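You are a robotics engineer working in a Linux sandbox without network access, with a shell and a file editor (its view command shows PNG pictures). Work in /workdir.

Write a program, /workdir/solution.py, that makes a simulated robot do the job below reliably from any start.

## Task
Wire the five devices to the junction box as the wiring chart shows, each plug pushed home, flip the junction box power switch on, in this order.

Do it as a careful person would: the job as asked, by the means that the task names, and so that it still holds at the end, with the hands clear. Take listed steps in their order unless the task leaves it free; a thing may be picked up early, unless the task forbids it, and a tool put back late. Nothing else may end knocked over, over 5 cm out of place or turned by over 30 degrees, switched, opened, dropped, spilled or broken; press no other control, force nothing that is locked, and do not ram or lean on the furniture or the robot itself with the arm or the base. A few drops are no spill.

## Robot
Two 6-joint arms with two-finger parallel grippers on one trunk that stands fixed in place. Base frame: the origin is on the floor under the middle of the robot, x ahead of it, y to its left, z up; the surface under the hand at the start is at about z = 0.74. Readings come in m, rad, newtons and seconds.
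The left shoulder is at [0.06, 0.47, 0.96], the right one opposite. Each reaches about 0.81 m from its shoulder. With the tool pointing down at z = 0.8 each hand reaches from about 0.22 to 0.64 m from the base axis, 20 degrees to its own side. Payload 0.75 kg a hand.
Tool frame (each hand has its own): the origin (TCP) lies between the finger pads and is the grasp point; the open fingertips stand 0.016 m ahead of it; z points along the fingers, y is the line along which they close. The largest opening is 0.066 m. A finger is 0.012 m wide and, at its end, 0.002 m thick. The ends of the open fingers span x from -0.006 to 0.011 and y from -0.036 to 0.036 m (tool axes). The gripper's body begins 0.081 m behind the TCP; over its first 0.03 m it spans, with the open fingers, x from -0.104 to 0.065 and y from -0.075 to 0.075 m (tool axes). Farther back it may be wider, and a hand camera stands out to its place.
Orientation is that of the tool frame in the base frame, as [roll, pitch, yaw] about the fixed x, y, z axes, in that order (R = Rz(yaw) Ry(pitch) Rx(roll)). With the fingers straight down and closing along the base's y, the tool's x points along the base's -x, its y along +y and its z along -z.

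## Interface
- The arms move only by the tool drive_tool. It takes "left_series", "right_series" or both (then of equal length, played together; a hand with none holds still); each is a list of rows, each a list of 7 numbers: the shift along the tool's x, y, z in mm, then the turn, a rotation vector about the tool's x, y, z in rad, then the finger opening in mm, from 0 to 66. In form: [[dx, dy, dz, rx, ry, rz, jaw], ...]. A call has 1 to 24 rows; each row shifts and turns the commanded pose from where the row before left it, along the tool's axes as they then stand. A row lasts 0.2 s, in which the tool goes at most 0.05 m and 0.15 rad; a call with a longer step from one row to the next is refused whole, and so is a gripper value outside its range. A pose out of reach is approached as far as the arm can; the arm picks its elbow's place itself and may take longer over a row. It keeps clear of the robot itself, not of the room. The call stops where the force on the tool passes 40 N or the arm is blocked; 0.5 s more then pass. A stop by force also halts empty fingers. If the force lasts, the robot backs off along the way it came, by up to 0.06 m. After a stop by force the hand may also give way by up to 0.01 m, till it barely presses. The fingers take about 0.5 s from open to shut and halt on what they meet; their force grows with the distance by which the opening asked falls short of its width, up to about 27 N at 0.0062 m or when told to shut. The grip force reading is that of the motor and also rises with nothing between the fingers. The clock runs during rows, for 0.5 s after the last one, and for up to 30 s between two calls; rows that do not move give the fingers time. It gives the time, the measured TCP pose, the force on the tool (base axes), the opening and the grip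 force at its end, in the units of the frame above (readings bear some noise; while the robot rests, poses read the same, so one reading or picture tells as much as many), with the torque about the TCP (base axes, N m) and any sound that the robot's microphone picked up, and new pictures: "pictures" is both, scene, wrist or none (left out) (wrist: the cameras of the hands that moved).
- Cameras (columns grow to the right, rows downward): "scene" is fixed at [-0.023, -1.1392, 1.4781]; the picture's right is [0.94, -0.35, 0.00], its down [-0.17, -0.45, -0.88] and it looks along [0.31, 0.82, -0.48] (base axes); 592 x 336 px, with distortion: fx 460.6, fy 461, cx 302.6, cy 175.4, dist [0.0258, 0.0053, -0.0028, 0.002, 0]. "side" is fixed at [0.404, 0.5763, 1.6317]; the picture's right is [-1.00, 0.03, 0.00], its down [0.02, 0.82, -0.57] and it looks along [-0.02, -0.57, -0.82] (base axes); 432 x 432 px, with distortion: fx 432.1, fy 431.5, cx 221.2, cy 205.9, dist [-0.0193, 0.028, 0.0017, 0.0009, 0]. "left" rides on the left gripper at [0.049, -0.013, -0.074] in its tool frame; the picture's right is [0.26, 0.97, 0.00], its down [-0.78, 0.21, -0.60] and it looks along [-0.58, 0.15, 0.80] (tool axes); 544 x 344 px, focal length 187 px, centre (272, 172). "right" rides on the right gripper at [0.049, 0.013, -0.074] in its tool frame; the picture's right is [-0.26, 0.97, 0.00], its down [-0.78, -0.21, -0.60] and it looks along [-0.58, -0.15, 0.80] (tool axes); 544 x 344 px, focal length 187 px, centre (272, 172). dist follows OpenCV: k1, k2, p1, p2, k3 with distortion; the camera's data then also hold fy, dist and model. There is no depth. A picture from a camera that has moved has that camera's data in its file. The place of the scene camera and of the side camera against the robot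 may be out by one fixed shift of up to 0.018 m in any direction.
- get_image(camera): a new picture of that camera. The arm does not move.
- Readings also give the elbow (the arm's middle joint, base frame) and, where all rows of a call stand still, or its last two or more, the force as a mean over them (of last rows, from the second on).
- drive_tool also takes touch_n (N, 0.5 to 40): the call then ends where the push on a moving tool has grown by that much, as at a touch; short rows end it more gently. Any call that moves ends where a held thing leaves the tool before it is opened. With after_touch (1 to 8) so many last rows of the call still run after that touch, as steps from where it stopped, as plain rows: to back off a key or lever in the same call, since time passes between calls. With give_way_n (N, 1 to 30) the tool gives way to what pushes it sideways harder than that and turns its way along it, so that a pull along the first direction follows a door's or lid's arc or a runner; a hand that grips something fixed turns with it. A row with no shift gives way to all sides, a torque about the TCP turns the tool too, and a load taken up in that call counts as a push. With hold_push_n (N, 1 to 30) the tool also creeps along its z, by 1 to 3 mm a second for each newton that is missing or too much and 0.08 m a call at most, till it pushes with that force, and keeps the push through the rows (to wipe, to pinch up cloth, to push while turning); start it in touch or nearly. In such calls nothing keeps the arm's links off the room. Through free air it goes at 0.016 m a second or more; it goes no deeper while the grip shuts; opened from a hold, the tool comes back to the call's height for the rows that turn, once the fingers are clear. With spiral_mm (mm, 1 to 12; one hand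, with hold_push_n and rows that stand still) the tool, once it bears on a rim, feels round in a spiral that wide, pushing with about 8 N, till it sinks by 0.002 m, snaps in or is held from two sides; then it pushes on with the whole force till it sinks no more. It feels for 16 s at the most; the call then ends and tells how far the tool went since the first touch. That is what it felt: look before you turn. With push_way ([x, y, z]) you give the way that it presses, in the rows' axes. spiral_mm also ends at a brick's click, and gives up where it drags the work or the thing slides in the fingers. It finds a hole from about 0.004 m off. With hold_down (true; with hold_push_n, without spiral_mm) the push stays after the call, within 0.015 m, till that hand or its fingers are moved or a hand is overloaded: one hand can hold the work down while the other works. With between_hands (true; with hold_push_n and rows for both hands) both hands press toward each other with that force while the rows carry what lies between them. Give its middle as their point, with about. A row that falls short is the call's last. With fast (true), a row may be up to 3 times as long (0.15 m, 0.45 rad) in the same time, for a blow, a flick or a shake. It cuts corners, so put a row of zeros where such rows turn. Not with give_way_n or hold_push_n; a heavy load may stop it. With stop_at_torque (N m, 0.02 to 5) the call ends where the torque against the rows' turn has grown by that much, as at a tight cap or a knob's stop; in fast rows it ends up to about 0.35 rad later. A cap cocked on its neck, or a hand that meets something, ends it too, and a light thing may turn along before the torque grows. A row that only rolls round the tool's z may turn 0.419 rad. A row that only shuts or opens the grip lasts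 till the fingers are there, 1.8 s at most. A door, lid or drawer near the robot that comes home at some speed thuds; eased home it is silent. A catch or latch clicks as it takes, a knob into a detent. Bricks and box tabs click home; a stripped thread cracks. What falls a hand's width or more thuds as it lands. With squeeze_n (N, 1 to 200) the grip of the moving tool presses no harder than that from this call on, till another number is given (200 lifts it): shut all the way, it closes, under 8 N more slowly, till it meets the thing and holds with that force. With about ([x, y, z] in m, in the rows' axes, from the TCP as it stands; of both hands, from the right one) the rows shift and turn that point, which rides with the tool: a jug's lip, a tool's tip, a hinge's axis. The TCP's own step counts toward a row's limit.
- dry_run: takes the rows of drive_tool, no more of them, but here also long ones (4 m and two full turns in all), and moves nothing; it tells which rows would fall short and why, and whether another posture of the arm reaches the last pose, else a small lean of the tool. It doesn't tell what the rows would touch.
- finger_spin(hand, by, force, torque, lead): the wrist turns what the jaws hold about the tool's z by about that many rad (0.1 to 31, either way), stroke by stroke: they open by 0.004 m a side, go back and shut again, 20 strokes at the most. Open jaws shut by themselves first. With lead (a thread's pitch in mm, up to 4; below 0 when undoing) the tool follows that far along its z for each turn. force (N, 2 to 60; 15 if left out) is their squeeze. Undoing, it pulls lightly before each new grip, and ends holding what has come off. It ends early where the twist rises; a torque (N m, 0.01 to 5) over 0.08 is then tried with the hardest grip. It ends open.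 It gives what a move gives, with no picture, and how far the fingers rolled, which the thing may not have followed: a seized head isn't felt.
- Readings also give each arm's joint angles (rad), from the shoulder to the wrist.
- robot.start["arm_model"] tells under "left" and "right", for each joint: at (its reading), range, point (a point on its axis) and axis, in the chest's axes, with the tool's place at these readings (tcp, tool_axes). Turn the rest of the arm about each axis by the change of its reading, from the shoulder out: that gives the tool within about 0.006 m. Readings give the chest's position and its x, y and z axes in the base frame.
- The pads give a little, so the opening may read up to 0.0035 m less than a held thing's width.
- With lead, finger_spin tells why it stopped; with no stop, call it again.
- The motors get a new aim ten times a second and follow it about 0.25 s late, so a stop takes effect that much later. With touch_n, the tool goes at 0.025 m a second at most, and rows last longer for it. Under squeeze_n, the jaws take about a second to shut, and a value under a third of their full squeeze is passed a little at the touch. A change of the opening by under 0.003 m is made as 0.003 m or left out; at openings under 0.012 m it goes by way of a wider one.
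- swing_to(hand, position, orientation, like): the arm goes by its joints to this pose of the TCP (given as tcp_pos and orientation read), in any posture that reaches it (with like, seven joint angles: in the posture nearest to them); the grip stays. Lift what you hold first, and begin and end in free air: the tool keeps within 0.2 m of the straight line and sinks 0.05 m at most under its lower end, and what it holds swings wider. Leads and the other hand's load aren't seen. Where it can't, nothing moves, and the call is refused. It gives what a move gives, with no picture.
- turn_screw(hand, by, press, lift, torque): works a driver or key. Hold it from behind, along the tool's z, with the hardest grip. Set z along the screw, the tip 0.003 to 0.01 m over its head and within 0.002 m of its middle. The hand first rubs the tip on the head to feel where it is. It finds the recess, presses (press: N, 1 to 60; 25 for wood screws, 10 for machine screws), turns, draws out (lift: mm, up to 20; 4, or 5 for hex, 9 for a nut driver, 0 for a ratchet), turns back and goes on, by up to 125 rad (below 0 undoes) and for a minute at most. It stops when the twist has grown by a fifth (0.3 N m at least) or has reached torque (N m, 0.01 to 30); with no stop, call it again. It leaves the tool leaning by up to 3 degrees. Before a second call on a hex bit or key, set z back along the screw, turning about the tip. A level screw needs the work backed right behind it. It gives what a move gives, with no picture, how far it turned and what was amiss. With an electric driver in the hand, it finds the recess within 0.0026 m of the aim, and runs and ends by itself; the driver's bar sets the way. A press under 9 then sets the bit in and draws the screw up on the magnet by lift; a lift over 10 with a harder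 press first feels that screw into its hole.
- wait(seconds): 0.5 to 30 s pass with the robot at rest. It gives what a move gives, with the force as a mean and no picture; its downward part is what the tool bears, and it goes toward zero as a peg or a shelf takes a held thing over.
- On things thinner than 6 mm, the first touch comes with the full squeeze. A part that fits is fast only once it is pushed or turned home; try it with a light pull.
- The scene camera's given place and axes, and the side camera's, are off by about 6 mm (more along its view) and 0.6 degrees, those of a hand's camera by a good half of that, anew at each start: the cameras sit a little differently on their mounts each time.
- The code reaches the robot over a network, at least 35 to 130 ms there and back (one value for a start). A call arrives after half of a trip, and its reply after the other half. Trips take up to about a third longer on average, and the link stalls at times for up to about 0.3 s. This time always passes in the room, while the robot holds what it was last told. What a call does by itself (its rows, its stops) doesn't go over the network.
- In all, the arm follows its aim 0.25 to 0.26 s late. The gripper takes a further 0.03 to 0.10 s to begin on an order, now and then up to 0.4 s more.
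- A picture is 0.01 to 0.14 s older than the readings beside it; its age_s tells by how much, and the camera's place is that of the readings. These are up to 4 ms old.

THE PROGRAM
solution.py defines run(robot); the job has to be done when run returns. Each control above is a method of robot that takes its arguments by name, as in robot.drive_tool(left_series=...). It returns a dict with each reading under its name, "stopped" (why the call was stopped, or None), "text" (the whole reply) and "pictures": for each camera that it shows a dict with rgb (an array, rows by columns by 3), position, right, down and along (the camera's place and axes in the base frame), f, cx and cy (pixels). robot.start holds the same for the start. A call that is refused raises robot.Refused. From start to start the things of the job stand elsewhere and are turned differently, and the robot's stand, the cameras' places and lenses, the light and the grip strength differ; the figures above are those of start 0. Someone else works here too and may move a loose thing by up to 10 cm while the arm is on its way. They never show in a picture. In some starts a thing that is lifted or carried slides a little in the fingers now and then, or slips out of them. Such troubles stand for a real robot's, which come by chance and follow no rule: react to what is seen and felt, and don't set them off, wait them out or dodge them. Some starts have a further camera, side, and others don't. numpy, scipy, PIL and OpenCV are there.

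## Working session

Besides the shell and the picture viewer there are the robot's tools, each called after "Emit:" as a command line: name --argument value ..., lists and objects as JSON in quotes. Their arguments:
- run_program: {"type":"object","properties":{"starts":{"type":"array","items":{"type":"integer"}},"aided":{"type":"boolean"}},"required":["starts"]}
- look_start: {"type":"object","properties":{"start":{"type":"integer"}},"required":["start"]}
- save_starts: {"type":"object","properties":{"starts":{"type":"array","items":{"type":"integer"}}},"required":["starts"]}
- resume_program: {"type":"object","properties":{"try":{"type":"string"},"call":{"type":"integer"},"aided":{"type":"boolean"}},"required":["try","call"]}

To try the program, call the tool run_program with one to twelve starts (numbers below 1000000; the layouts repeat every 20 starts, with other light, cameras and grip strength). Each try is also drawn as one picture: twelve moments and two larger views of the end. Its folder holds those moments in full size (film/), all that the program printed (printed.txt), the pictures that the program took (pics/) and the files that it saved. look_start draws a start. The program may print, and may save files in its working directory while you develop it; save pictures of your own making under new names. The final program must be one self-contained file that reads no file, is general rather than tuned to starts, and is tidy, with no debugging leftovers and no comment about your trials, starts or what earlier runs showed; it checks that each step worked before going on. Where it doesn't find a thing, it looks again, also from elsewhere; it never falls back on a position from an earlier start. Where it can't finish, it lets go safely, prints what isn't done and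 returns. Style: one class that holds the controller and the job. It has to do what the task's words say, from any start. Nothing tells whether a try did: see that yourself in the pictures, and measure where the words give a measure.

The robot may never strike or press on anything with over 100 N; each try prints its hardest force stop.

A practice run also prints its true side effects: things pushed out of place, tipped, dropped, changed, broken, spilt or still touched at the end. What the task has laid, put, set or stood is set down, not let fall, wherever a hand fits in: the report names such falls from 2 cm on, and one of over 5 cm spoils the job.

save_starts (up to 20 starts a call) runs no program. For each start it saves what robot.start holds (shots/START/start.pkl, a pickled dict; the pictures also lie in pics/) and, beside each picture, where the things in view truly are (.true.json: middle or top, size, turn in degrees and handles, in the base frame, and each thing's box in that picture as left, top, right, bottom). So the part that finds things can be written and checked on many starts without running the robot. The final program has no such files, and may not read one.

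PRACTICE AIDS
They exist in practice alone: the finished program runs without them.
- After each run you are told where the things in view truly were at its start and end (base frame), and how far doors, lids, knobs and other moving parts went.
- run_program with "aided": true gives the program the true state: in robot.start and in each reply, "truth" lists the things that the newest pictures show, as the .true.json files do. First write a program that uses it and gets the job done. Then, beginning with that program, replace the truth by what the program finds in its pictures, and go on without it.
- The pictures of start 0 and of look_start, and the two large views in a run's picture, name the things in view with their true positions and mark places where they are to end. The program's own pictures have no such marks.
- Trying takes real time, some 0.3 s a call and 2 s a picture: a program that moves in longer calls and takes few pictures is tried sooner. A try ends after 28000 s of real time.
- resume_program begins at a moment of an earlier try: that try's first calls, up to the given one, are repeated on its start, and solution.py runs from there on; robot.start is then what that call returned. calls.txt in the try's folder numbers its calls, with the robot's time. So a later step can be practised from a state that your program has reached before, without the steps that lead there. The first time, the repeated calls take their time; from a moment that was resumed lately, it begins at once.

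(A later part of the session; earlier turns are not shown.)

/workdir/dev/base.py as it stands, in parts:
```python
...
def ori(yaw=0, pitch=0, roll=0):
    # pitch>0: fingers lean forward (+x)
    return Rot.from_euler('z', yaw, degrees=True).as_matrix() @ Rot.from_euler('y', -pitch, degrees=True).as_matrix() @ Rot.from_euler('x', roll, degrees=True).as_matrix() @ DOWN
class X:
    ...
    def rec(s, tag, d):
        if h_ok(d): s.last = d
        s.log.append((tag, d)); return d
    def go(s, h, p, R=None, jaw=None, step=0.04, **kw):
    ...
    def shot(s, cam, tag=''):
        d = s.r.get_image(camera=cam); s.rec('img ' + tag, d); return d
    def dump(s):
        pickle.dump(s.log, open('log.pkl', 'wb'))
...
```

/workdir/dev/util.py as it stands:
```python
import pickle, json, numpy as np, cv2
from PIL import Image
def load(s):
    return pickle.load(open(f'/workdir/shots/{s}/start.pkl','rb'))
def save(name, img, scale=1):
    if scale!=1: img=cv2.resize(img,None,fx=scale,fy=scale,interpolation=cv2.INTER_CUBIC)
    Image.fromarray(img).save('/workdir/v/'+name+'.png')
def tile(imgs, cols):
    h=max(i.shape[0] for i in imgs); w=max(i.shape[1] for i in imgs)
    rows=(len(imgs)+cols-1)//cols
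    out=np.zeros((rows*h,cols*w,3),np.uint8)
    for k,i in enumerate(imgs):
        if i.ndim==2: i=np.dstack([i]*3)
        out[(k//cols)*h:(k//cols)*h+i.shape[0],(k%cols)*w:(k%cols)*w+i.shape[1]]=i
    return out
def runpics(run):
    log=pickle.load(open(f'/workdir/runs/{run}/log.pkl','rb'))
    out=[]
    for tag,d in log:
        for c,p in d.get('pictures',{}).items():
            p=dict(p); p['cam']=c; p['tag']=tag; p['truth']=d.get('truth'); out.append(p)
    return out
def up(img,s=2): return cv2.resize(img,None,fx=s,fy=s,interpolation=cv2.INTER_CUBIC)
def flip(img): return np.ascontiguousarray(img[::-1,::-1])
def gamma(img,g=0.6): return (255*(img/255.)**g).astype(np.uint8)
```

```bash
cd /workdir/dev; cat > ba3.py <<'EOF'
from util import *
from scipy.spatial.transform import Rotation as Rot
from scipy.optimize import least_squares
np.set_printoptions(precision=4,suppress=True,linewidth=150)
P,K,tracks,Rs0,Cs0,masks=pickle.load(open('ba_in.pkl','rb'))
Rs,Cs,X,f=pickle.load(open('ba_out.pkl','rb'))
f=186.6
# joint readings for each picture
Q=[]
for run in('003_start0','002_start0'):
    last=None
    for tag,d in pickle.load(open(f'../runs/{run}/log.pkl','rb')):
        if 'left_tcp_pos' in d: last=d
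        for c in d.get('pictures',{}):
            if c in('left','right'): Q.append((np.array(last[c+'_joint angles']),np.array(last[c+'_tcp_pos']),Rot.from_euler('xyz',last[c+'_orientation']).as_matrix()))
AM=load(0)['arm_model']
def fk(h,q):
    m=AM[h]; R=np.eye(3); t=np.array([0,0,0.96]); ax=[];pt=[]
    for j in range(7):
        if j==2: continue
        a=np.array(m['axis'][j]); a/=np.linalg.norm(a); p=np.array(m['point'][j])
        ax.append(R@a); pt.append(R@p+t)
        Rj=Rot.from_rotvec(a*(q[j]-m['at'][j])).as_matrix()
        t=t+R@(p-Rj@p); R=R@Rj
    return R@np.array(m['tcp'])+t,R@np.array(m['tool_axes']).T,np.array(ax),np.array(pt)
FK=[fk(p['cam'],q[0]) for p,q in zip(P,Q)]
print('fk err',max(np.abs(a[0]-q[1]).max() for a,q in zip(FK,Q)),max(np.abs(a[1]-q[2]).max() for a,q in zip(FK,Q)))
for i in (0,5,20,30): print(P[i]['cam'],Q[i][2].T@(Cs0[i]-Q[i][1]),(Q[i][2].T@Rs0[i]).ravel())
def model(v,i,grav):
    k=0 if P[i]['cam']=='left' else 1
    u=v[7+18*k:7+18*(k+1)]
    p,R,ax,pt=FK[i]; C=Cs0[i].copy(); Rc=Rs0[i].copy()
    C=C+R@u[6:9]*0.01; Rc=Rot.from_rotvec(R@u[9:12]*0.02).as_matrix()@Rc
    cog=[(pt[1]+pt[2])/2,(pt[2]+pt[4])/2,pt[4]+0.08*R[:,2]-0.02*R[:,0]]; ms=[0.8,0.7,0.8]
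    for j in range(5,-1,-1):
        first={0:0,1:0,2:1,3:2,4:2,5:2}[j]
        tau=sum(ax[j]@np.cross(cog[b]-pt[j],[0,0,-9.8*ms[b]]) for b in range(first,3))
        Rj=Rot.from_rotvec(ax[j]*(u[j]*0.05+grav*u[12+j]*0.01*tau)).as_matrix(); C=pt[j]+Rj@(C-pt[j]); Rc=Rj@Rc
    return C,Rc
c=np.array([0.45,-0.06,0.78])
def world(v,i): 
    G=Rot.from_rotvec(v[3:6]).as_matrix(); return c+(1+v[6])*G@(Cs[i]-c)+v[:3],G@Rs[i]
for grav in (0,1):
    def res(v):
        r=[]
        for i in range(len(P)):
            C,R=model(v,i,grav); C2,R2=world(v,i)
            r+=list((C2-C)/0.001)+list(Rot.from_matrix(R2@R.T).as_rotvec()/0.003)
        return np.r_[r,v[7:]*2]
    s=least_squares(res,np.zeros(43),loss='soft_l1'); v=s.x
    r=s.fun[:6*len(P)].reshape(-1,6); print('grav',grav,'rms mm',r[:,:3].std(0),'deg',np.degrees(r[:,3:].std(0)*0.003))
    print(v[:3]*1000,np.degrees(v[3:6]),v[6])
    for k in(0,1):
        u=v[7+18*k:7+18*(k+1)]; print('off deg',np.degrees(u[:6]*.05),'he mm',u[6:9]*10,'deg',np.degrees(u[9:12]*.02),'grav',u[12:])
G=Rot.from_rotvec(v[3:6]).as_matrix()
Xw=c+(1+v[6])*(X-c)@G.T+v[:3]; Cw=np.array([world(v,i)[0] for i in range(len(P))]); Rw=np.array([world(v,i)[1] for i in range(len(P))])
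pickle.dump((Rw,Cw,Xw),open('ba_w.pkl','wb'))
m=(Xw[:,2]<0.76)&(Xw[:,2]>0.72)&(Xw[:,0]>0.25)&(Xw[:,0]<0.9)&(np.abs(Xw[:,1])<0.7)
print(np.histogram(Xw[m,2],bins=np.arange(.72,.76,.002))[0])
EOF
time python3 ba3.py
```

```text
fk err 0.001008286081610521 0.0022310973349254914
right [ 0.0486  0.0132 -0.0738] [-0.2572 -0.7757 -0.5763  0.9663 -0.2062 -0.1538  0.0005 -0.5965  0.8026]
right [ 0.049   0.0129 -0.0739] [-0.2572 -0.7747 -0.5776  0.9664 -0.2057 -0.1544  0.0008 -0.5979  0.8016]
left [ 0.0486 -0.0129 -0.0742] [ 0.2567 -0.7752 -0.5772  0.9665  0.2061  0.1529  0.0004 -0.5971  0.8022]
left [ 0.0486 -0.0122 -0.0746] [ 0.2554 -0.7774 -0.5748  0.9668  0.2068  0.1499  0.0023 -0.594   0.8045]
grav 0 rms mm [0.3558 0.3306 0.4237] deg [0.0851 0.0927 0.0723]
[-0.5695 13.1425  3.4707] [ 0.1568 -0.9529  0.5378] -0.014999499542262694
off deg [-0.8224 -0.0791  0.1139  1.1927  1.2785 -1.8289] he mm [-0.3282 -2.8139 -0.0595] deg [-0.6067 -0.0475  0.2158] grav [ 0. -0. -0.  0. -0. -0.]
off deg [ 1.9959  0.2599 -0.2975 -4.8557 -0.8759  2.0073] he mm [-1.429   7.6005 -0.1223] deg [-0.0201 -0.0385  0.1327] grav [0. 0. 0. 0. 0. 0.]
grav 1 rms mm [0.3366 0.3371 0.4174] deg [0.0816 0.0822 0.072 ]
[-0.7147 13.0065  4.0283] [ 0.1525 -0.9958  0.5299] -0.014593612465171699
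off deg [-0.7689 -0.4353  0.4858  1.1326  1.3354 -1.7744] he mm [-0.4509 -2.8352  0.1206] deg [-0.5927 -0.0375  0.213 ] grav [-0.      0.0605 -0.1783  0.0683  0.0301 -0.041 ]
off deg [ 2.0082 -0.0349 -0.0913 -4.9174 -0.8349  2.0316] he mm [-1.3897  7.6703 -0.1314] deg [-0.0285 -0.0423  0.1324] grav [ 0.      0.0476 -0.0768  0.3063 -0.0528  0.0449]
[ 0  0  0  0  0  1  0  5  3 29 25 13  7 10 16 29 43 41 61 17]
real	0m22.276s
user	0m26.257s
sys	0m0.068s
```

```bash
cd /workdir/dev; cat > ortho.py <<'EOF'
from util import *
np.set_printoptions(precision=4,suppress=True,linewidth=150)
P,K,tracks,Rs0,Cs0,masks=pickle.load(open('ba_in.pkl','rb'))
Rw,Cw,Xw=pickle.load(open('ba_w.pkl','rb'))
f=186.6
def sample(i,G):
    q=(G-Cw[i])@Rw[i]; u=(q[...,0]/q[...,2]*f+271.5).astype(np.float32); v=(q[...,1]/q[...,2]*f+171.5).astype(np.float32)
    im=cv2.remap(P[i]['rgb'],u,v,cv2.INTER_CUBIC); m=cv2.remap(masks[P[i]['cam']],u,v,cv2.INTER_NEAREST)>0
    m&=q[...,2]>0.03
    return im,m,q[...,2]
def mosaic(G,nrm,ids,pw=2):
    acc=0;ws=0
    for i in ids:
        im,m,z=sample(i,G); d=Cw[i]-G; r=np.linalg.norm(d,axis=-1); w=(m*np.clip(d@nrm/r,0,1)*r/np.maximum(z,.03)**3)**pw
        acc=acc+im*w[...,None]; ws=ws+w
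    return np.clip(acc/(ws[...,None]+1e-9),0,255).astype(np.uint8)
if __name__=='__main__':
    m=(Xw[:,0]>0.44)&(Xw[:,0]<0.6)&(Xw[:,2]<0.87)&(np.abs(Xw[:,1]+0.06)<0.35)
    A=Xw[m]; 
    im=np.full((800,1800,3),255,np.uint8)
    for p in A:
        cv2.circle(im,(int((0.24-p[1])*3000),int((0.58-p[0])*3000)),2,(255,0,0),-1)
        cv2.circle(im,(int((0.24-p[1])*3000),int(400+(0.87-p[2])*3000)),2,(0,0,255),-1)
    for x in np.arange(.46,.58,.01): cv2.putText(im,'%.2f'%x,(0,int((0.58-x)*3000)),0,.4,(0,0,0))
    for x in np.arange(.74,.87,.01): cv2.putText(im,'%.2f'%x,(0,int(400+(0.87-x)*3000)),0,.4,(0,0,0))
    save('a',im)
EOF
python3 ortho.py
```

```text
(no output)
```

View /workdir/v/a.png

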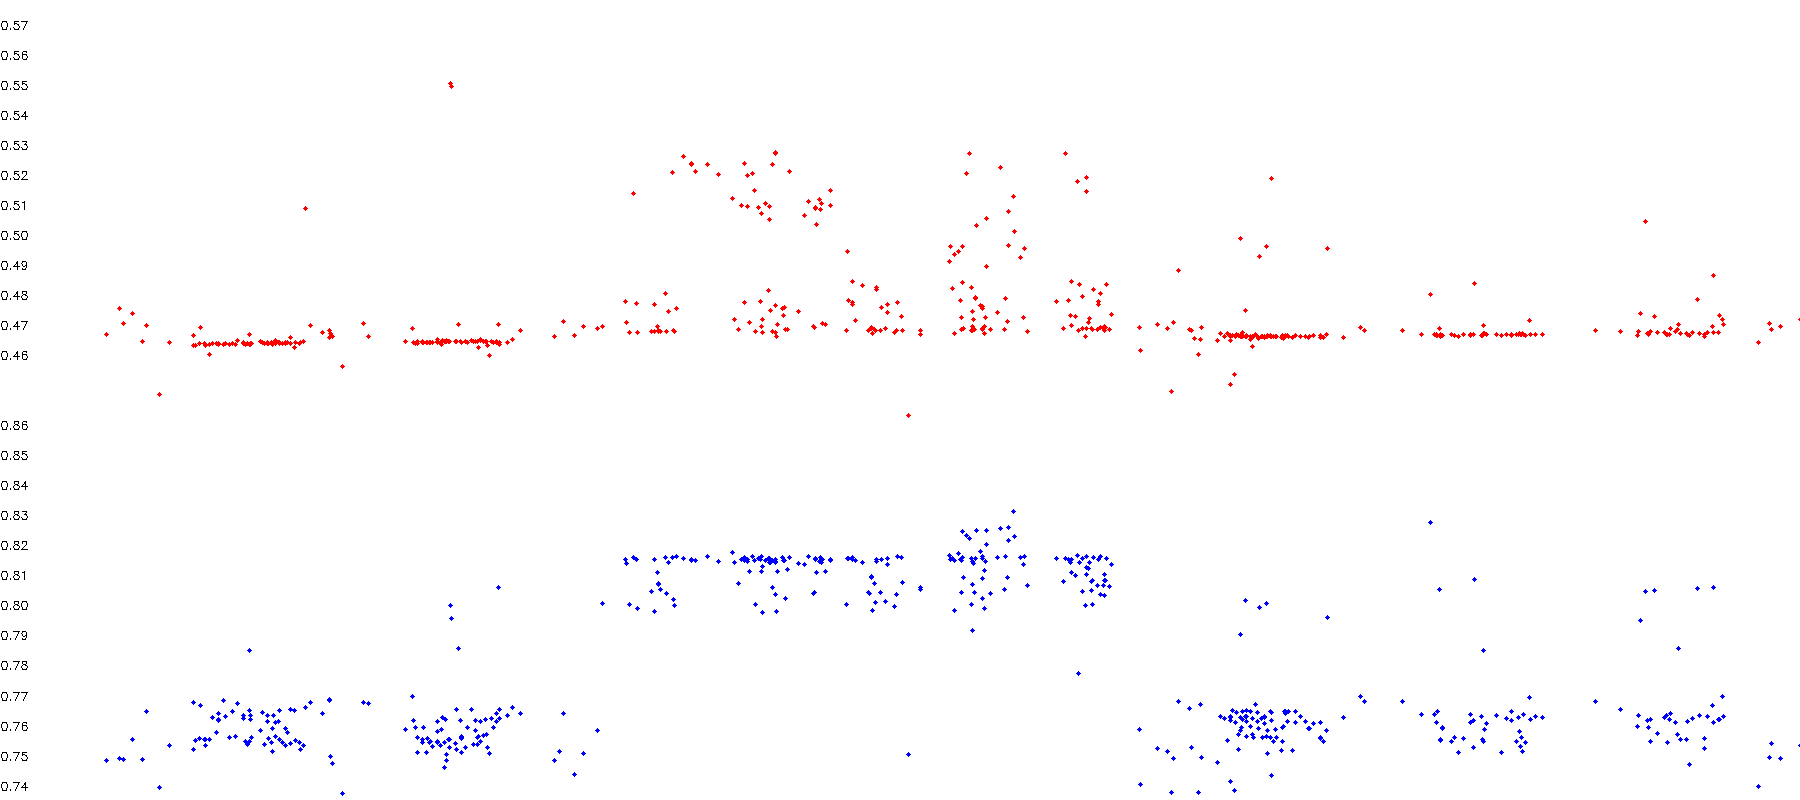

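```bash
cd /workdir/dev; cat > lvl.py <<'EOF'
from ortho import *
from scipy.spatial.transform import Rotation as Rot
from scipy.optimize import least_squares
X=Xw
A=X[(np.abs(X[:,0]-(0.465-0.008*X[:,1]))<0.0015)&(X[:,2]<0.77)&(X[:,2]>0.75)&(np.abs(X[:,1]+.06)<.3)]
B=X[(np.abs(X[:,2]-0.8155)<0.0012)&(X[:,0]>0.472)&(X[:,0]<0.53)&(np.abs(X[:,1]+.05)<.1)]
C=X[(np.abs(X[:,0]-0.4685)<0.0012)&(X[:,2]>0.795)&(X[:,2]<0.813)&(np.abs(X[:,1]+.05)<.1)]
T=X[(np.abs(X[:,2]-0.740)<0.005)&(X[:,0]>0.25)&(X[:,0]<0.9)&(np.abs(X[:,1])<.7)]
c=np.array([.47,-.06,.78])
def res(v):
    G=Rot.from_rotvec(v[:3]).as_matrix()
    return np.r_[(A-c)@G[0]-v[3],(B-c)@G[2]-v[4],(C-c)@G[0]-v[5],0.5*((T-c)@G[2]-v[6])]*1000
s=least_squares(res,[0,0,0,-.005,.035,-.002,-.04],loss='cauchy',f_scale=.3); v=s.x
print(len(A),len(B),len(C),len(T),np.degrees(v[:3]),v[3:]+[.47,.78,.47,.78])
G=Rot.from_rotvec(v[:3]).as_matrix(); t=np.array([0,0,.74-.78-v[6]])
pickle.dump((G@Rw,(Cw-c)@G.T+c+t,(Xw-c)@G.T+c+t),open('ba_w.pkl','wb'))
EOF
python3 lvl.py; cat > o2.py <<'EOF'
from ortho import *
# plug centres vs truth
th=json.load(open('../shots/0/pics/000_side.true.json'))['things']
ims=[]
for t in th:
    if 'plug' in t['name']:
        c=np.array(t['centre']); a=np.radians(t['yaw']+90); d=np.array([np.cos(a),np.sin(a),0]); n=np.array([-d[1],d[0],0])
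        s,l=np.meshgrid(np.arange(40,-45,-.2),np.arange(18,-18,-.2),indexing='ij')
        G=c+s[...,None]*d/1000+l[...,None]*n/1000
        best=[]
        for i in range(len(P)):
            im,m,z=sample(i,G)
            if m.mean()>0.9:
                v=Cw[i]-c; r=np.linalg.norm(v); best.append((abs(v@d)/r+r*2,i,im))
        best.sort(key=lambda b:b[0]); 
        if not best: continue
        im=gamma(best[0][2],.7).copy()
        for k in range(-40,41,10): cv2.line(im,(0,200-k*5),(15 if k else 40,200-k*5),(255,0,0),1)
        cv2.line(im,(90,0),(90,15),(255,0,0),1); cv2.line(im,(90,400),(90,425),(255,0,0),1)
        cv2.putText(im,'%.2f'%c[1],(110,20),0,.5,(255,0,0)); ims.append(im)
save('a',tile(ims,10))
EOF
python3 o2.py
```

```text
112 41 23 80 [-0.1354  0.0958 -0.4513] [0.4668 0.8161 0.4699 0.7403]
```

View /workdir/v/a.png

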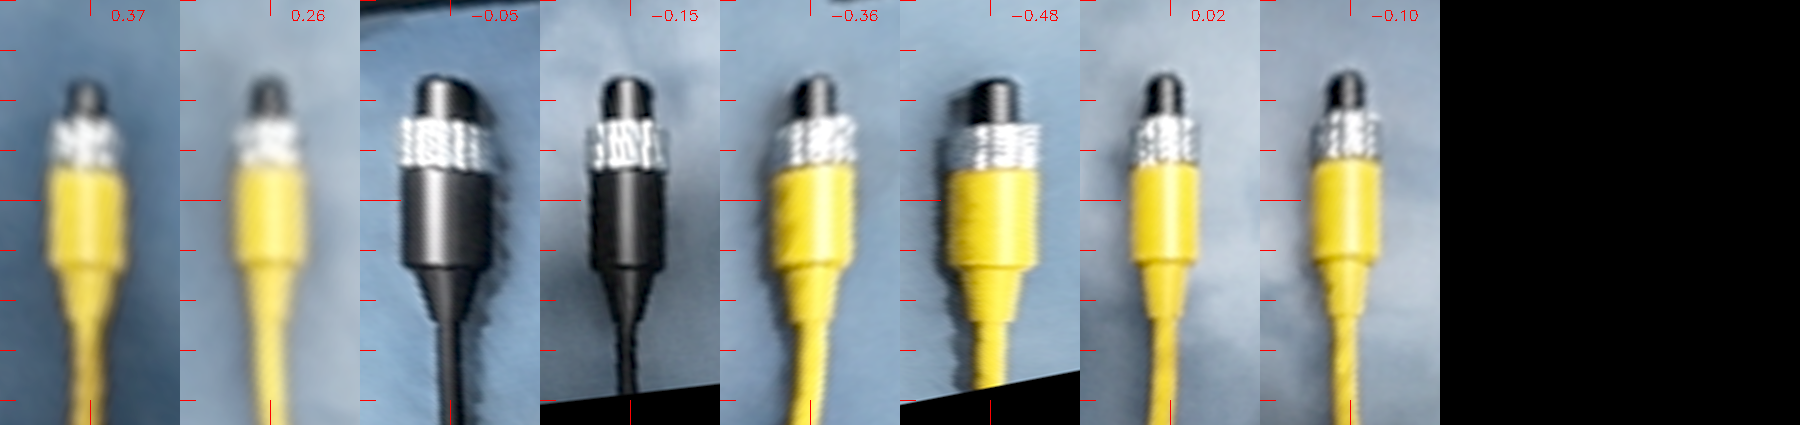

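```bash
cd /workdir/dev; cat > o3.py <<'EOF'
from ortho import *
ims=[]
for y0 in (0.25,-0.05):
    z,y=np.meshgrid(np.arange(.865,.735,-1/6000),np.arange(y0,y0-.31,-1/6000),indexing='ij')
    G=np.stack([0*z+.4700,y,z],-1)
    ids=[i for i in range(len(P)) if Cw[i][2]<0.88]
    im=gamma(mosaic(G,np.array([-1,0,0]),ids,6),.6).copy()
    for k in np.arange(y0,y0-.31,-.01):
        u=int(round((y0-k)*6000)); cv2.line(im,(u,0),(u,12),(255,0,0),1); cv2.putText(im,'%d'%round((k+.06)*1000),(u-14,25),0,.45,(255,0,0))
    for k in np.arange(.74,.86,.01):
        v=int(round((.865-k)*6000)); cv2.line(im,(0,v),(12,v),(255,0,0),1); cv2.putText(im,'%d'%round((k-.74)*1000),(14,v+4),0,.45,(255,0,0))
    ims.append(im)
save('a',tile(ims,1))
EOF
python3 o3.py
```

```text
(no output)
```

View /workdir/v/a.png

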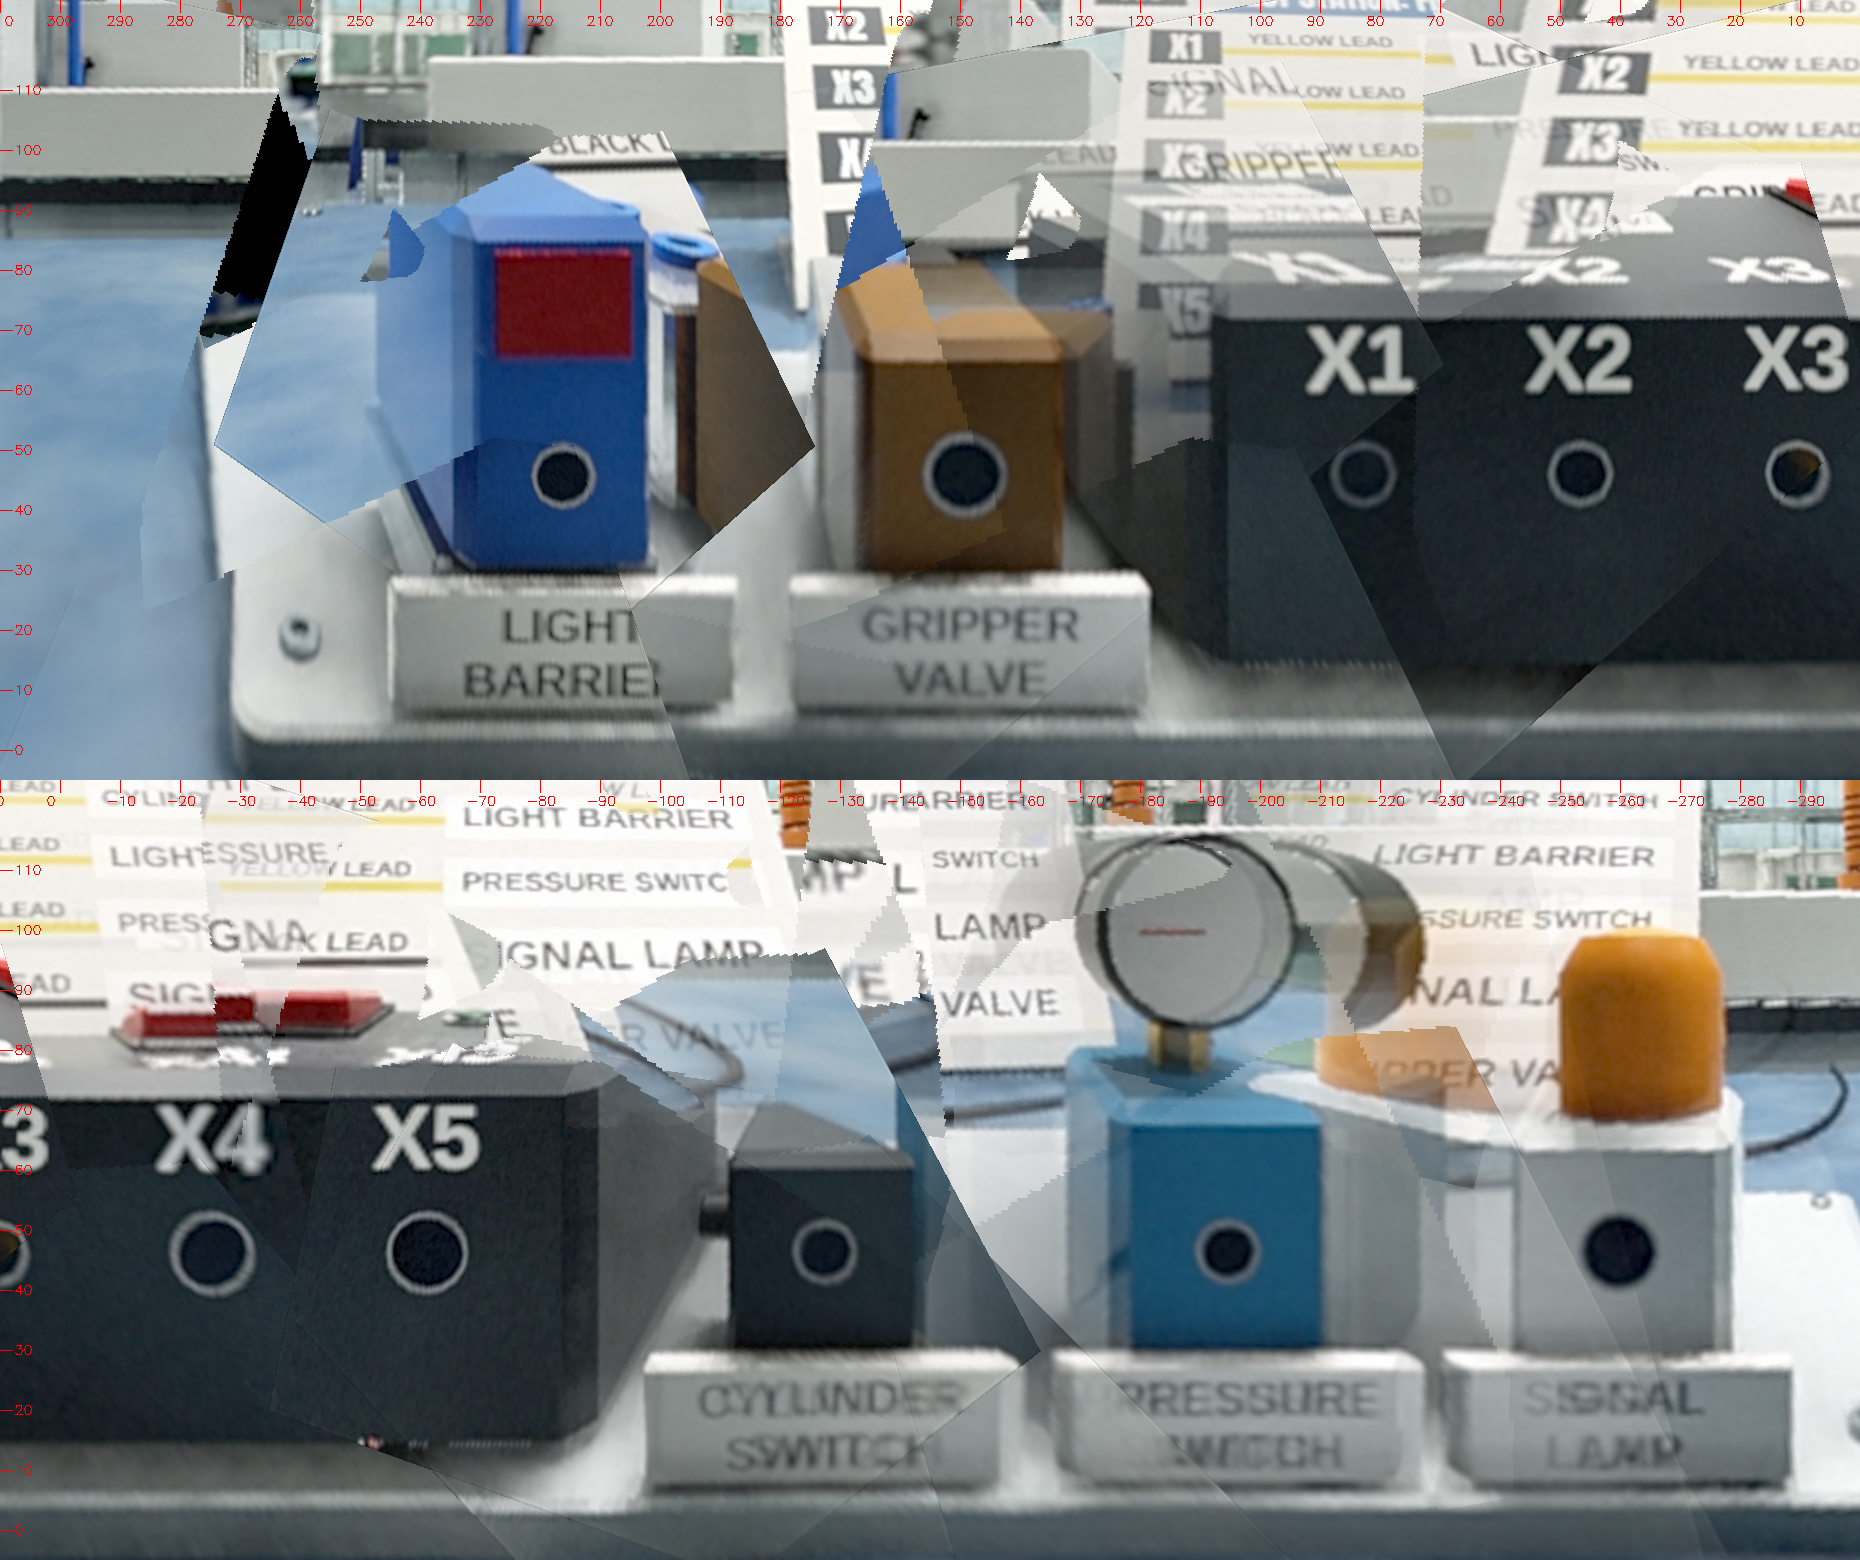

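```bash
cd /workdir/dev; cat > o4.py <<'EOF'
from ortho import *
O=np.array([.470,-.050,.740])
def view(kind,level,a0,a1,b0,b1,sc,ids,pw=6,g=.6):
    # a: vertical axis (x or z) from a0 down to a1 ; b: y from b0 to b1 (mm, panel frame)
    a,b=np.meshgrid(np.arange(a0,a1,-1/sc),np.arange(b0,b1,-1/sc),indexing='ij')
    G=O+(np.stack([a,b,0*a+level],-1) if kind=='top' else np.stack([0*a+level,b,a],-1))/1000
    im=gamma(mosaic(G,np.array([0,0,1] if kind=='top' else [-1,0,0]),ids,pw),g).copy()
    st=10 if sc>=4 else 20
    for k in range(int(b0//st*st),int(b1),-st):
        u=int(round((b0-k)*sc)); cv2.line(im,(u,0),(u,10),(255,0,0),1); cv2.putText(im,'%d'%k,(u-14,22),0,.42,(255,0,0))
    for k in range(int(a0//st*st),int(a1),-st):
        v=int(round((a0-k)*sc)); cv2.line(im,(0,v),(10,v),(255,0,0),1); cv2.putText(im,'%d'%k,(12,v+4),0,.42,(255,0,0))
    return im
if __name__=='__main__':
    hi=[i for i in range(len(P)) if Cw[i][2]>0.92]
    a=view('top',76,90,-10,110,-110,8,hi,g=.8)
    b=view('top',6,150,-25,285,-330,2.9,hi,g=1.2)
    save('a',np.vstack([a[:,:1760],b[:,:1760]]))
EOF
python3 o4.py
```

```text
(no output)
```

View /workdir/v/a.png

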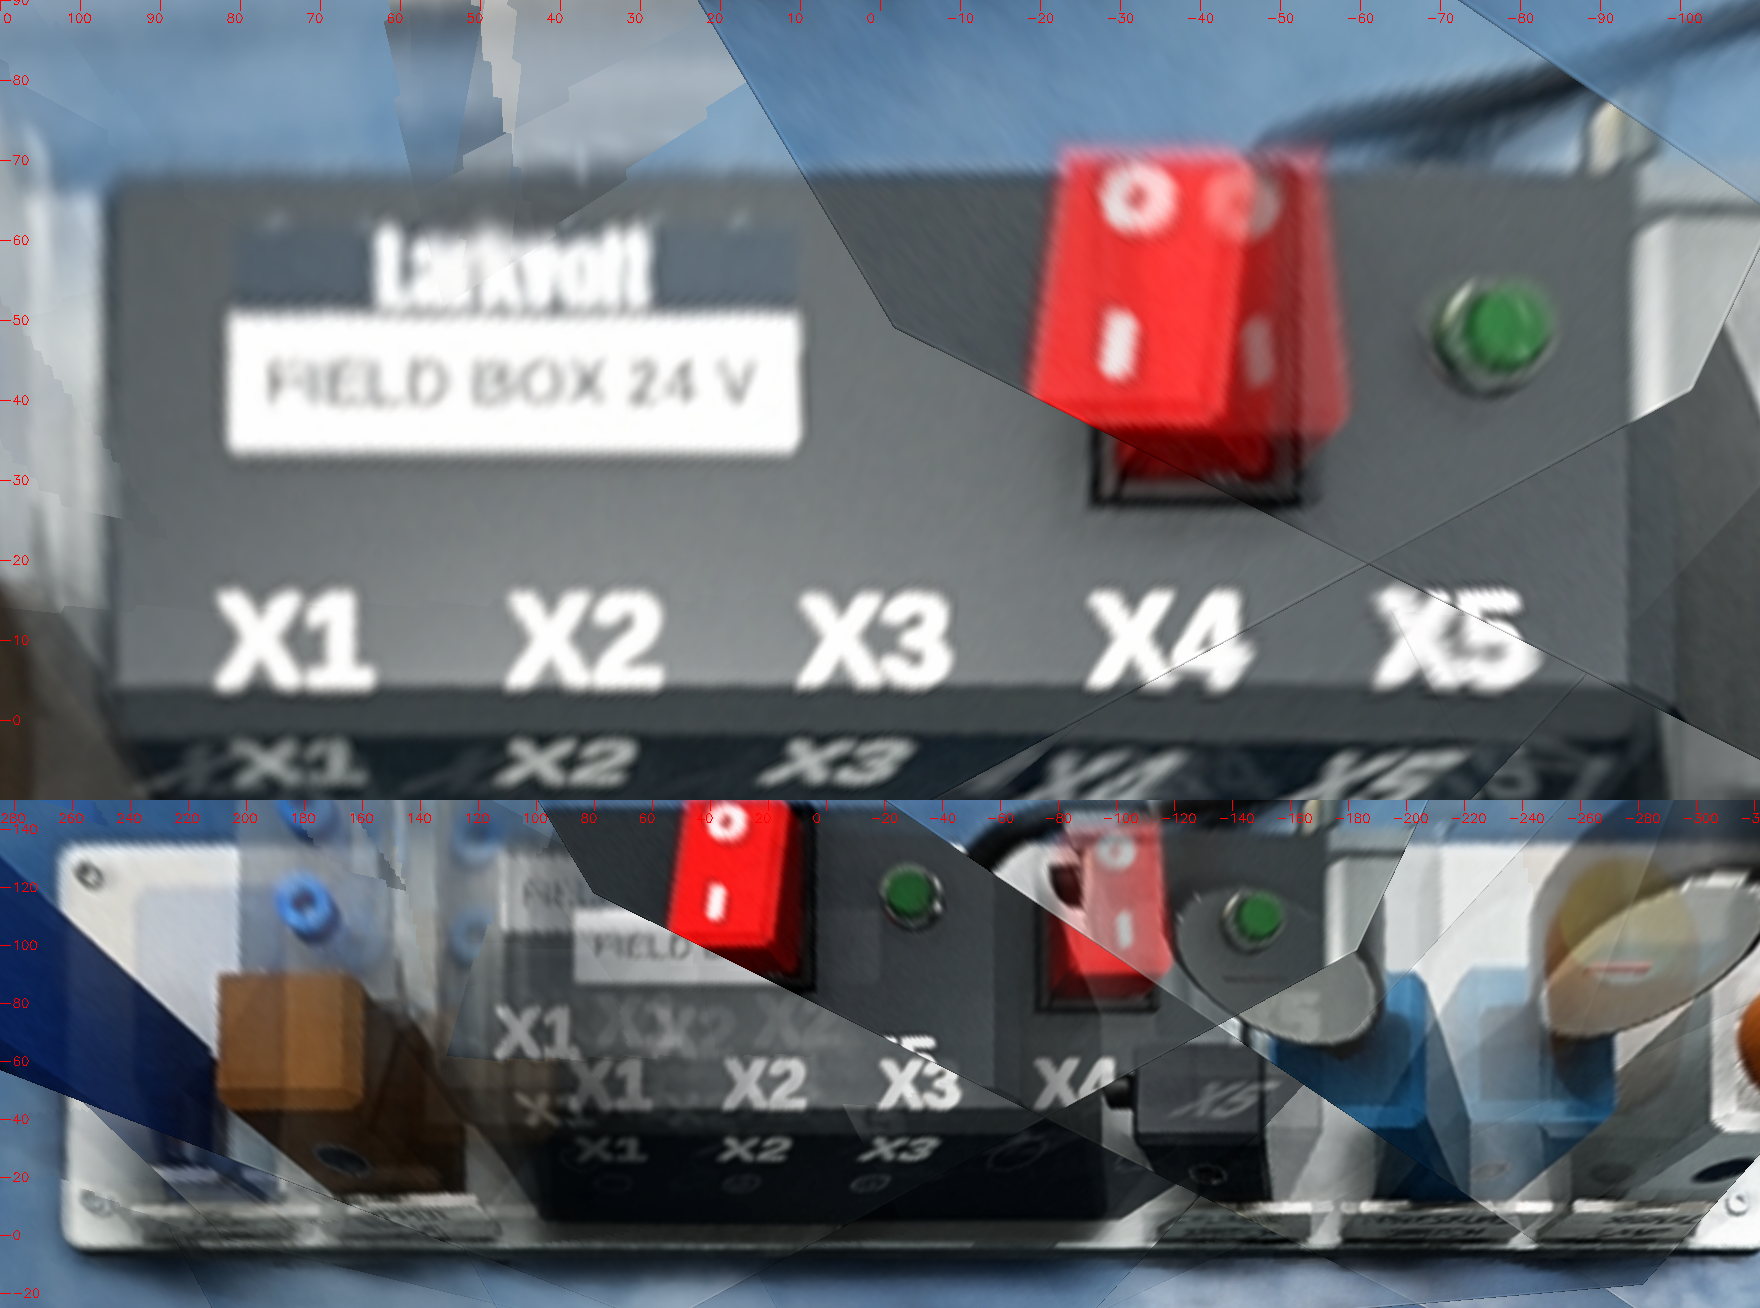

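```bash
cd /workdir; cat > dev/e3.py <<'EOF'
def run(robot):
    x = X(robot)
    x.go('left', [0.25, 0.42, 1.02], ori()); x.go('right', [0.25, -0.42, 1.02], ori())
    for h, sg in (('right', -1), ('left', 1)):
        x.go(h, [0.52, sg * 0.47-0.04, 0.86], ori(0, -15))
        for j in (66, 50, 36, 24, 14, 0, 66):
            x.jaw[h] = j
            d = x.rec('jaw', robot.drive_tool(**{h + '_series': [[0, 0, 0, 0, 0, 0, j]] * 2}))
            print(j, d[h + '_finger_gap'], d[h + '_grasp_force'])
            x.shot(h)
        x.go(h, [0.25, sg * 0.42, 1.02], ori())
    h = 'right'
    R = ori(0, 25)
    p0 = np.array([0.42, -0.1, 0.80])
    x.go(h, p0, R)
    for ax in range(3):
        p = p0.copy()
        for s in [2] * 6 + [-2] * 12 + [2] * 6:
            p[ax] += s / 1000
            x.go(h, p)
    x.dump()
EOF
cat dev/base.py dev/e3.py > solution.py
```

```text
(no output)
```

Emit:
run_program --starts '[0]'

```text
start 0: the program ran to its end; ended at 87 s after 107 calls; force stops 0; side effects: none; picture: runs/004_start0/film.png
truly, at the start (base frame, m): yellow lead middle [0.315, 0.275, 0.743]; yellow plug middle [0.381, 0.366, 0.747], turned -67.0 degrees; yellow plug middle [0.426, 0.26, 0.747], turned -67.0 degrees; black lead middle [0.304, -0.065, 0.745]; black plug middle [0.415, -0.05, 0.748], turned -113.0 degrees; black plug middle [0.375, -0.151, 0.748], turned -110.0 degrees; yellow lead middle [0.304, -0.424, 0.743]; yellow plug middle [0.399, -0.363, 0.747], turned -88.0 degrees; yellow plug middle [0.402, -0.479, 0.747], turned -88.0 degrees; black lead middle [0.239, 0.057, 0.744]; black plug middle [0.348, 0.089, 0.748], turned -106.0 degrees; black plug middle [0.317, -0.026, 0.749], turned -105.0 degrees; yellow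 lead middle [0.297, -0.05, 0.743]; yellow plug middle [0.382, 0.02, 0.747], turned -83.0 degrees; yellow plug middle [0.404, -0.095, 0.747], turned -84.0 degrees; junction box power switch middle [0.516, -0.09, 0.819], turned to -7.0 degrees (shut -7.0, open 7.0)
truly, at the end (base frame, m): yellow lead middle [0.315, 0.275, 0.743]; yellow plug middle [0.381, 0.366, 0.747], turned -67.0 degrees; yellow plug middle [0.426, 0.26, 0.747], turned -67.0 degrees; black lead middle [0.304, -0.065, 0.745]; black plug middle [0.415, -0.05, 0.748], turned -113.0 degrees; black plug middle [0.375, -0.151, 0.748], turned -110.0 degrees; yellow lead middle [0.304, -0.424, 0.743]; yellow plug middle [0.399, -0.363, 0.747], turned -88.0 degrees; yellow plug middle [0.402, -0.479, 0.747], turned -88.0 degrees; black lead middle [0.239, 0.057, 0.744]; black plug middle [0.348, 0.089, 0.748], turned -106.0 degrees; black plug middle [0.317, -0.026, 0.749], turned -105.0 degrees; yellow lead middle [0.297, -0.05, 0.743]; yellow plug middle [0.382, 0.02, 0.747], turned -83.0 degrees; yellow plug middle [0.404, -0.095, 0.747], turned -84.0 degrees; junction box power switch middle [0.516, -0.09, 0.819], turned to -7.0 degrees (shut -7.0, open 7.0)
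truly, parts that move: junction box power switch turns from -7 (shut) to 7 (open) degrees: -7 at the start, -7 to -7 on the way, -7 at the end
 0.77 -0.53] F [0.5, -0.6, -0.3] gap 0.0657 t 72.1 None
right cmd [ 0.42 -0.1   0.81] err mm [-1.1 -4.1 -9.6] rot [-0.81  0.76 -0.46] F [-0.3, 0.4, -0.3] gap 0.0657 t 72.8 None
right cmd [ 0.42  -0.1    0.812] err mm [ -1.6  -4.4 -11.6] rot [-0.97  0.99 -0.48] F [-0.4, -0.7, -1.6] gap 0.0657 t 73.6 None
right cmd [ 0.42 -0.1   0.81] err mm [-1.6 -4.4 -9.2] rot [-0.97  0.99 -0.48] F [-0.4, 0.1, 0.0] gap 0.0657 t 74.3 None
right cmd [ 0.42  -0.1    0.808] err mm [-1.5 -3.3 -6.6] rot [-0.81  0.88 -0.34] F [-0.3, 0.6, -1.0] gap 0.0657 t 75.1 None
right cmd [ 0.42  -0.1    0.806] err mm [-1.1 -2.8 -4.6] rot [-0.6   0.71 -0.31] F [-0.3, -1.4, -0.3] gap 0.0657 t 75.8 None
right cmd [ 0.42  -0.1    0.804] err mm [-0.5 -1.8 -2.2] rot [-0.34  0.59 -0.25] F [-1.5, -1.6, 1.6] gap 0.0657 t 76.6 None
right cmd [ 0.42  -0.1    0.802] err mm [ 0.  -1.4  0. ] rot [-0.19  0.42 -0.35] F [0.4, -2.1, 0.6] gap 0.0657 t 77.3 None
right cmd [ 0.42 -0.1   0.8 ] err mm [ 0.3 -0.5  2.4] rot [-0.03  0.31 -0.33] F [-1.4, -1.3, 1.3] gap 0.0657 t 78.1 None
right cmd [ 0.42  -0.1    0.798] err mm [ 0.8 -0.1  3.1] rot [ 0.08  0.08 -0.28] F [-0.1, -1.0, 1.4] gap 0.0657 t 78.8 None
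right cmd [ 0.42  -0.1    0.796] err mm [1.1 0.3 4.1] rot [ 0.19 -0.04 -0.23] F [-0.2, -0.9, 1.1] gap 0.0657 t 79.6 None
right cmd [ 0.42  -0.1    0.794] err mm [1.5 1.  4.2] rot [ 0.34 -0.1  -0.16] F [0.3, 0.8, -0.1] gap 0.0657 t 80.3 None
right cmd [ 0.42  -0.1    0.792] err mm [1.  0.6 3.1] rot [ 0.19  0.13 -0.12] F [0.4, -0.8, 0.3] gap 0.0657 t 81.1 None
right cmd [ 0.42 -0.1   0.79] err mm [1.2 1.  3.7] rot [ 0.29 -0.04 -0.18] F [0.0, -1.0, 1.3] gap 0.0657 t 81.8 None
right cmd [ 0.42  -0.1    0.788] err mm [1.3 0.8 3.7] rot [ 0.29 -0.04 -0.18] F [-0.3, -1.8, 0.2] gap 0.0657 t 82.6 None
right cmd [ 0.42 -0.1   0.79] err mm [1.2 0.8 1.6] rot [ 0.29 -0.04 -0.18] F [-0.6, -0.6, 0.0] gap 0.0657 t 83.3 None
right cmd [ 0.42  -0.1    0.792] err mm [ 1.   0.3 -0.5] rot [ 0.08  0.08 -0.28] F [-1.2, -0.4, -0.1] gap 0.0657 t 84.0 None
right cmd [ 0.42  -0.1    0.794] err mm [ 0.1 -0.6 -3.1] rot [-0.19  0.31 -0.29] F [-0.3, -0.9, -0.5] gap 0.0657 t 84.8 None
right cmd [ 0.42  -0.1    0.796] err mm [ 0.1 -0.7 -5. ] rot [-0.24  0.36 -0.32] F [1.1, 1.4, -0.6] gap 0.0657 t 85.5 None
right cmd [ 0.42  -0.1    0.798] err mm [-0.7 -1.9 -7.2] rot [-0.55  0.59 -0.34] F [-0.8, 0.1, -0.8] gap 0.0657 t 86.3 None
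right cmd [ 0.42 -0.1   0.8 ] err mm [-0.6 -2.4 -9.1] rot [-0.66  0.71 -0.39] F [0.6, 0.5, -1.4] gap 0.0657 t 87.0 None
```

```bash
cd /workdir/dev; head -30 ../runs/004_start0/printed.txt | grep -v cmd; python3 -c "
from util import *
log=pickle.load(open('../runs/004_start0/log.pkl','rb'))
L=[d for t,d in log if t=='go'][-73:]
p0=np.array([.42,-.1,.8]); k=1
for ax in range(3):
    c=0; out=[]
    for s in [2]*6+[-2]*12+[2]*6:
        c+=s; d=L[k]; k+=1
        out.append('%d:%s'%(c,','.join('%.0f'%v for v in (np.array(d['right_tcp_pos'])-p0)*1000)))
    print(ax,' '.join(out))
P=runpics('004_start0')
save('a',tile([gamma(flip(P[i]['rgb']),.5) for i in (0,3,4,5,7,11)],3),1.15)
"
```

```text
66 0.0659 0.0
50 0.05 0.0
36 0.0359 0.1
24 0.0239 0.1
14 0.0141 0.0
0 0.0 21.2
66 0.0657 0.0
66 0.0659 0.2
50 0.05 0.0
36 0.0359 0.1
24 0.0239 0.0
14 0.0141 0.1
0 0.0 20.8
66 0.0659 0.0
0 2:0,-2,1 4:1,-1,1 6:3,-1,1 8:4,0,0 10:7,1,0 12:8,2,1 10:8,2,1 8:8,2,1 6:8,1,0 4:7,-0,-1 2:5,-1,-2 0:2,-0,-4 -2:1,-0,-5 -4:-2,-1,-7 -6:-5,-1,-9 -8:-7,-1,-8 -10:-9,-2,-8 -12:-11,-1,-9 -10:-11,-1,-9 -8:-11,-1,-9 -6:-11,-1,-8 -4:-9,-2,-8 -2:-6,-1,-5 0:-3,-2,-4
1 2:-1,1,-1 4:1,3,1 6:1,3,1 8:2,4,0 10:2,6,0 12:1,9,0 10:1,9,0 8:2,10,0 6:0,9,-1 4:-1,7,-3 2:-2,6,-6 0:-3,3,-8 -2:-3,1,-8 -4:-3,-2,-8 -6:-2,-3,-8 -8:-3,-5,-8 -10:-2,-8,-8 -12:-3,-10,-7 -10:-3,-10,-7 -8:-3,-10,-7 -6:-1,-8,-4 -4:0,-7,-3 -2:1,-5,0 0:2,-3,1
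2 2:1,-4,0 4:1,-3,1 6:0,-4,0 8:-0,-4,0 10:-1,-4,0 12:-2,-4,0 10:-2,-4,1 8:-2,-3,1 6:-1,-3,1 4:-1,-2,2 2:0,-1,2 0:0,-1,2 -2:1,-0,1 -4:1,0,0 -6:2,1,-2 -8:1,1,-5 -10:1,1,-6 -12:1,1,-8 -10:1,1,-8 -8:1,0,-9 -6:0,-1,-9 -4:0,-1,-9 -2:-1,-2,-9 0:-1,-2,-9
```

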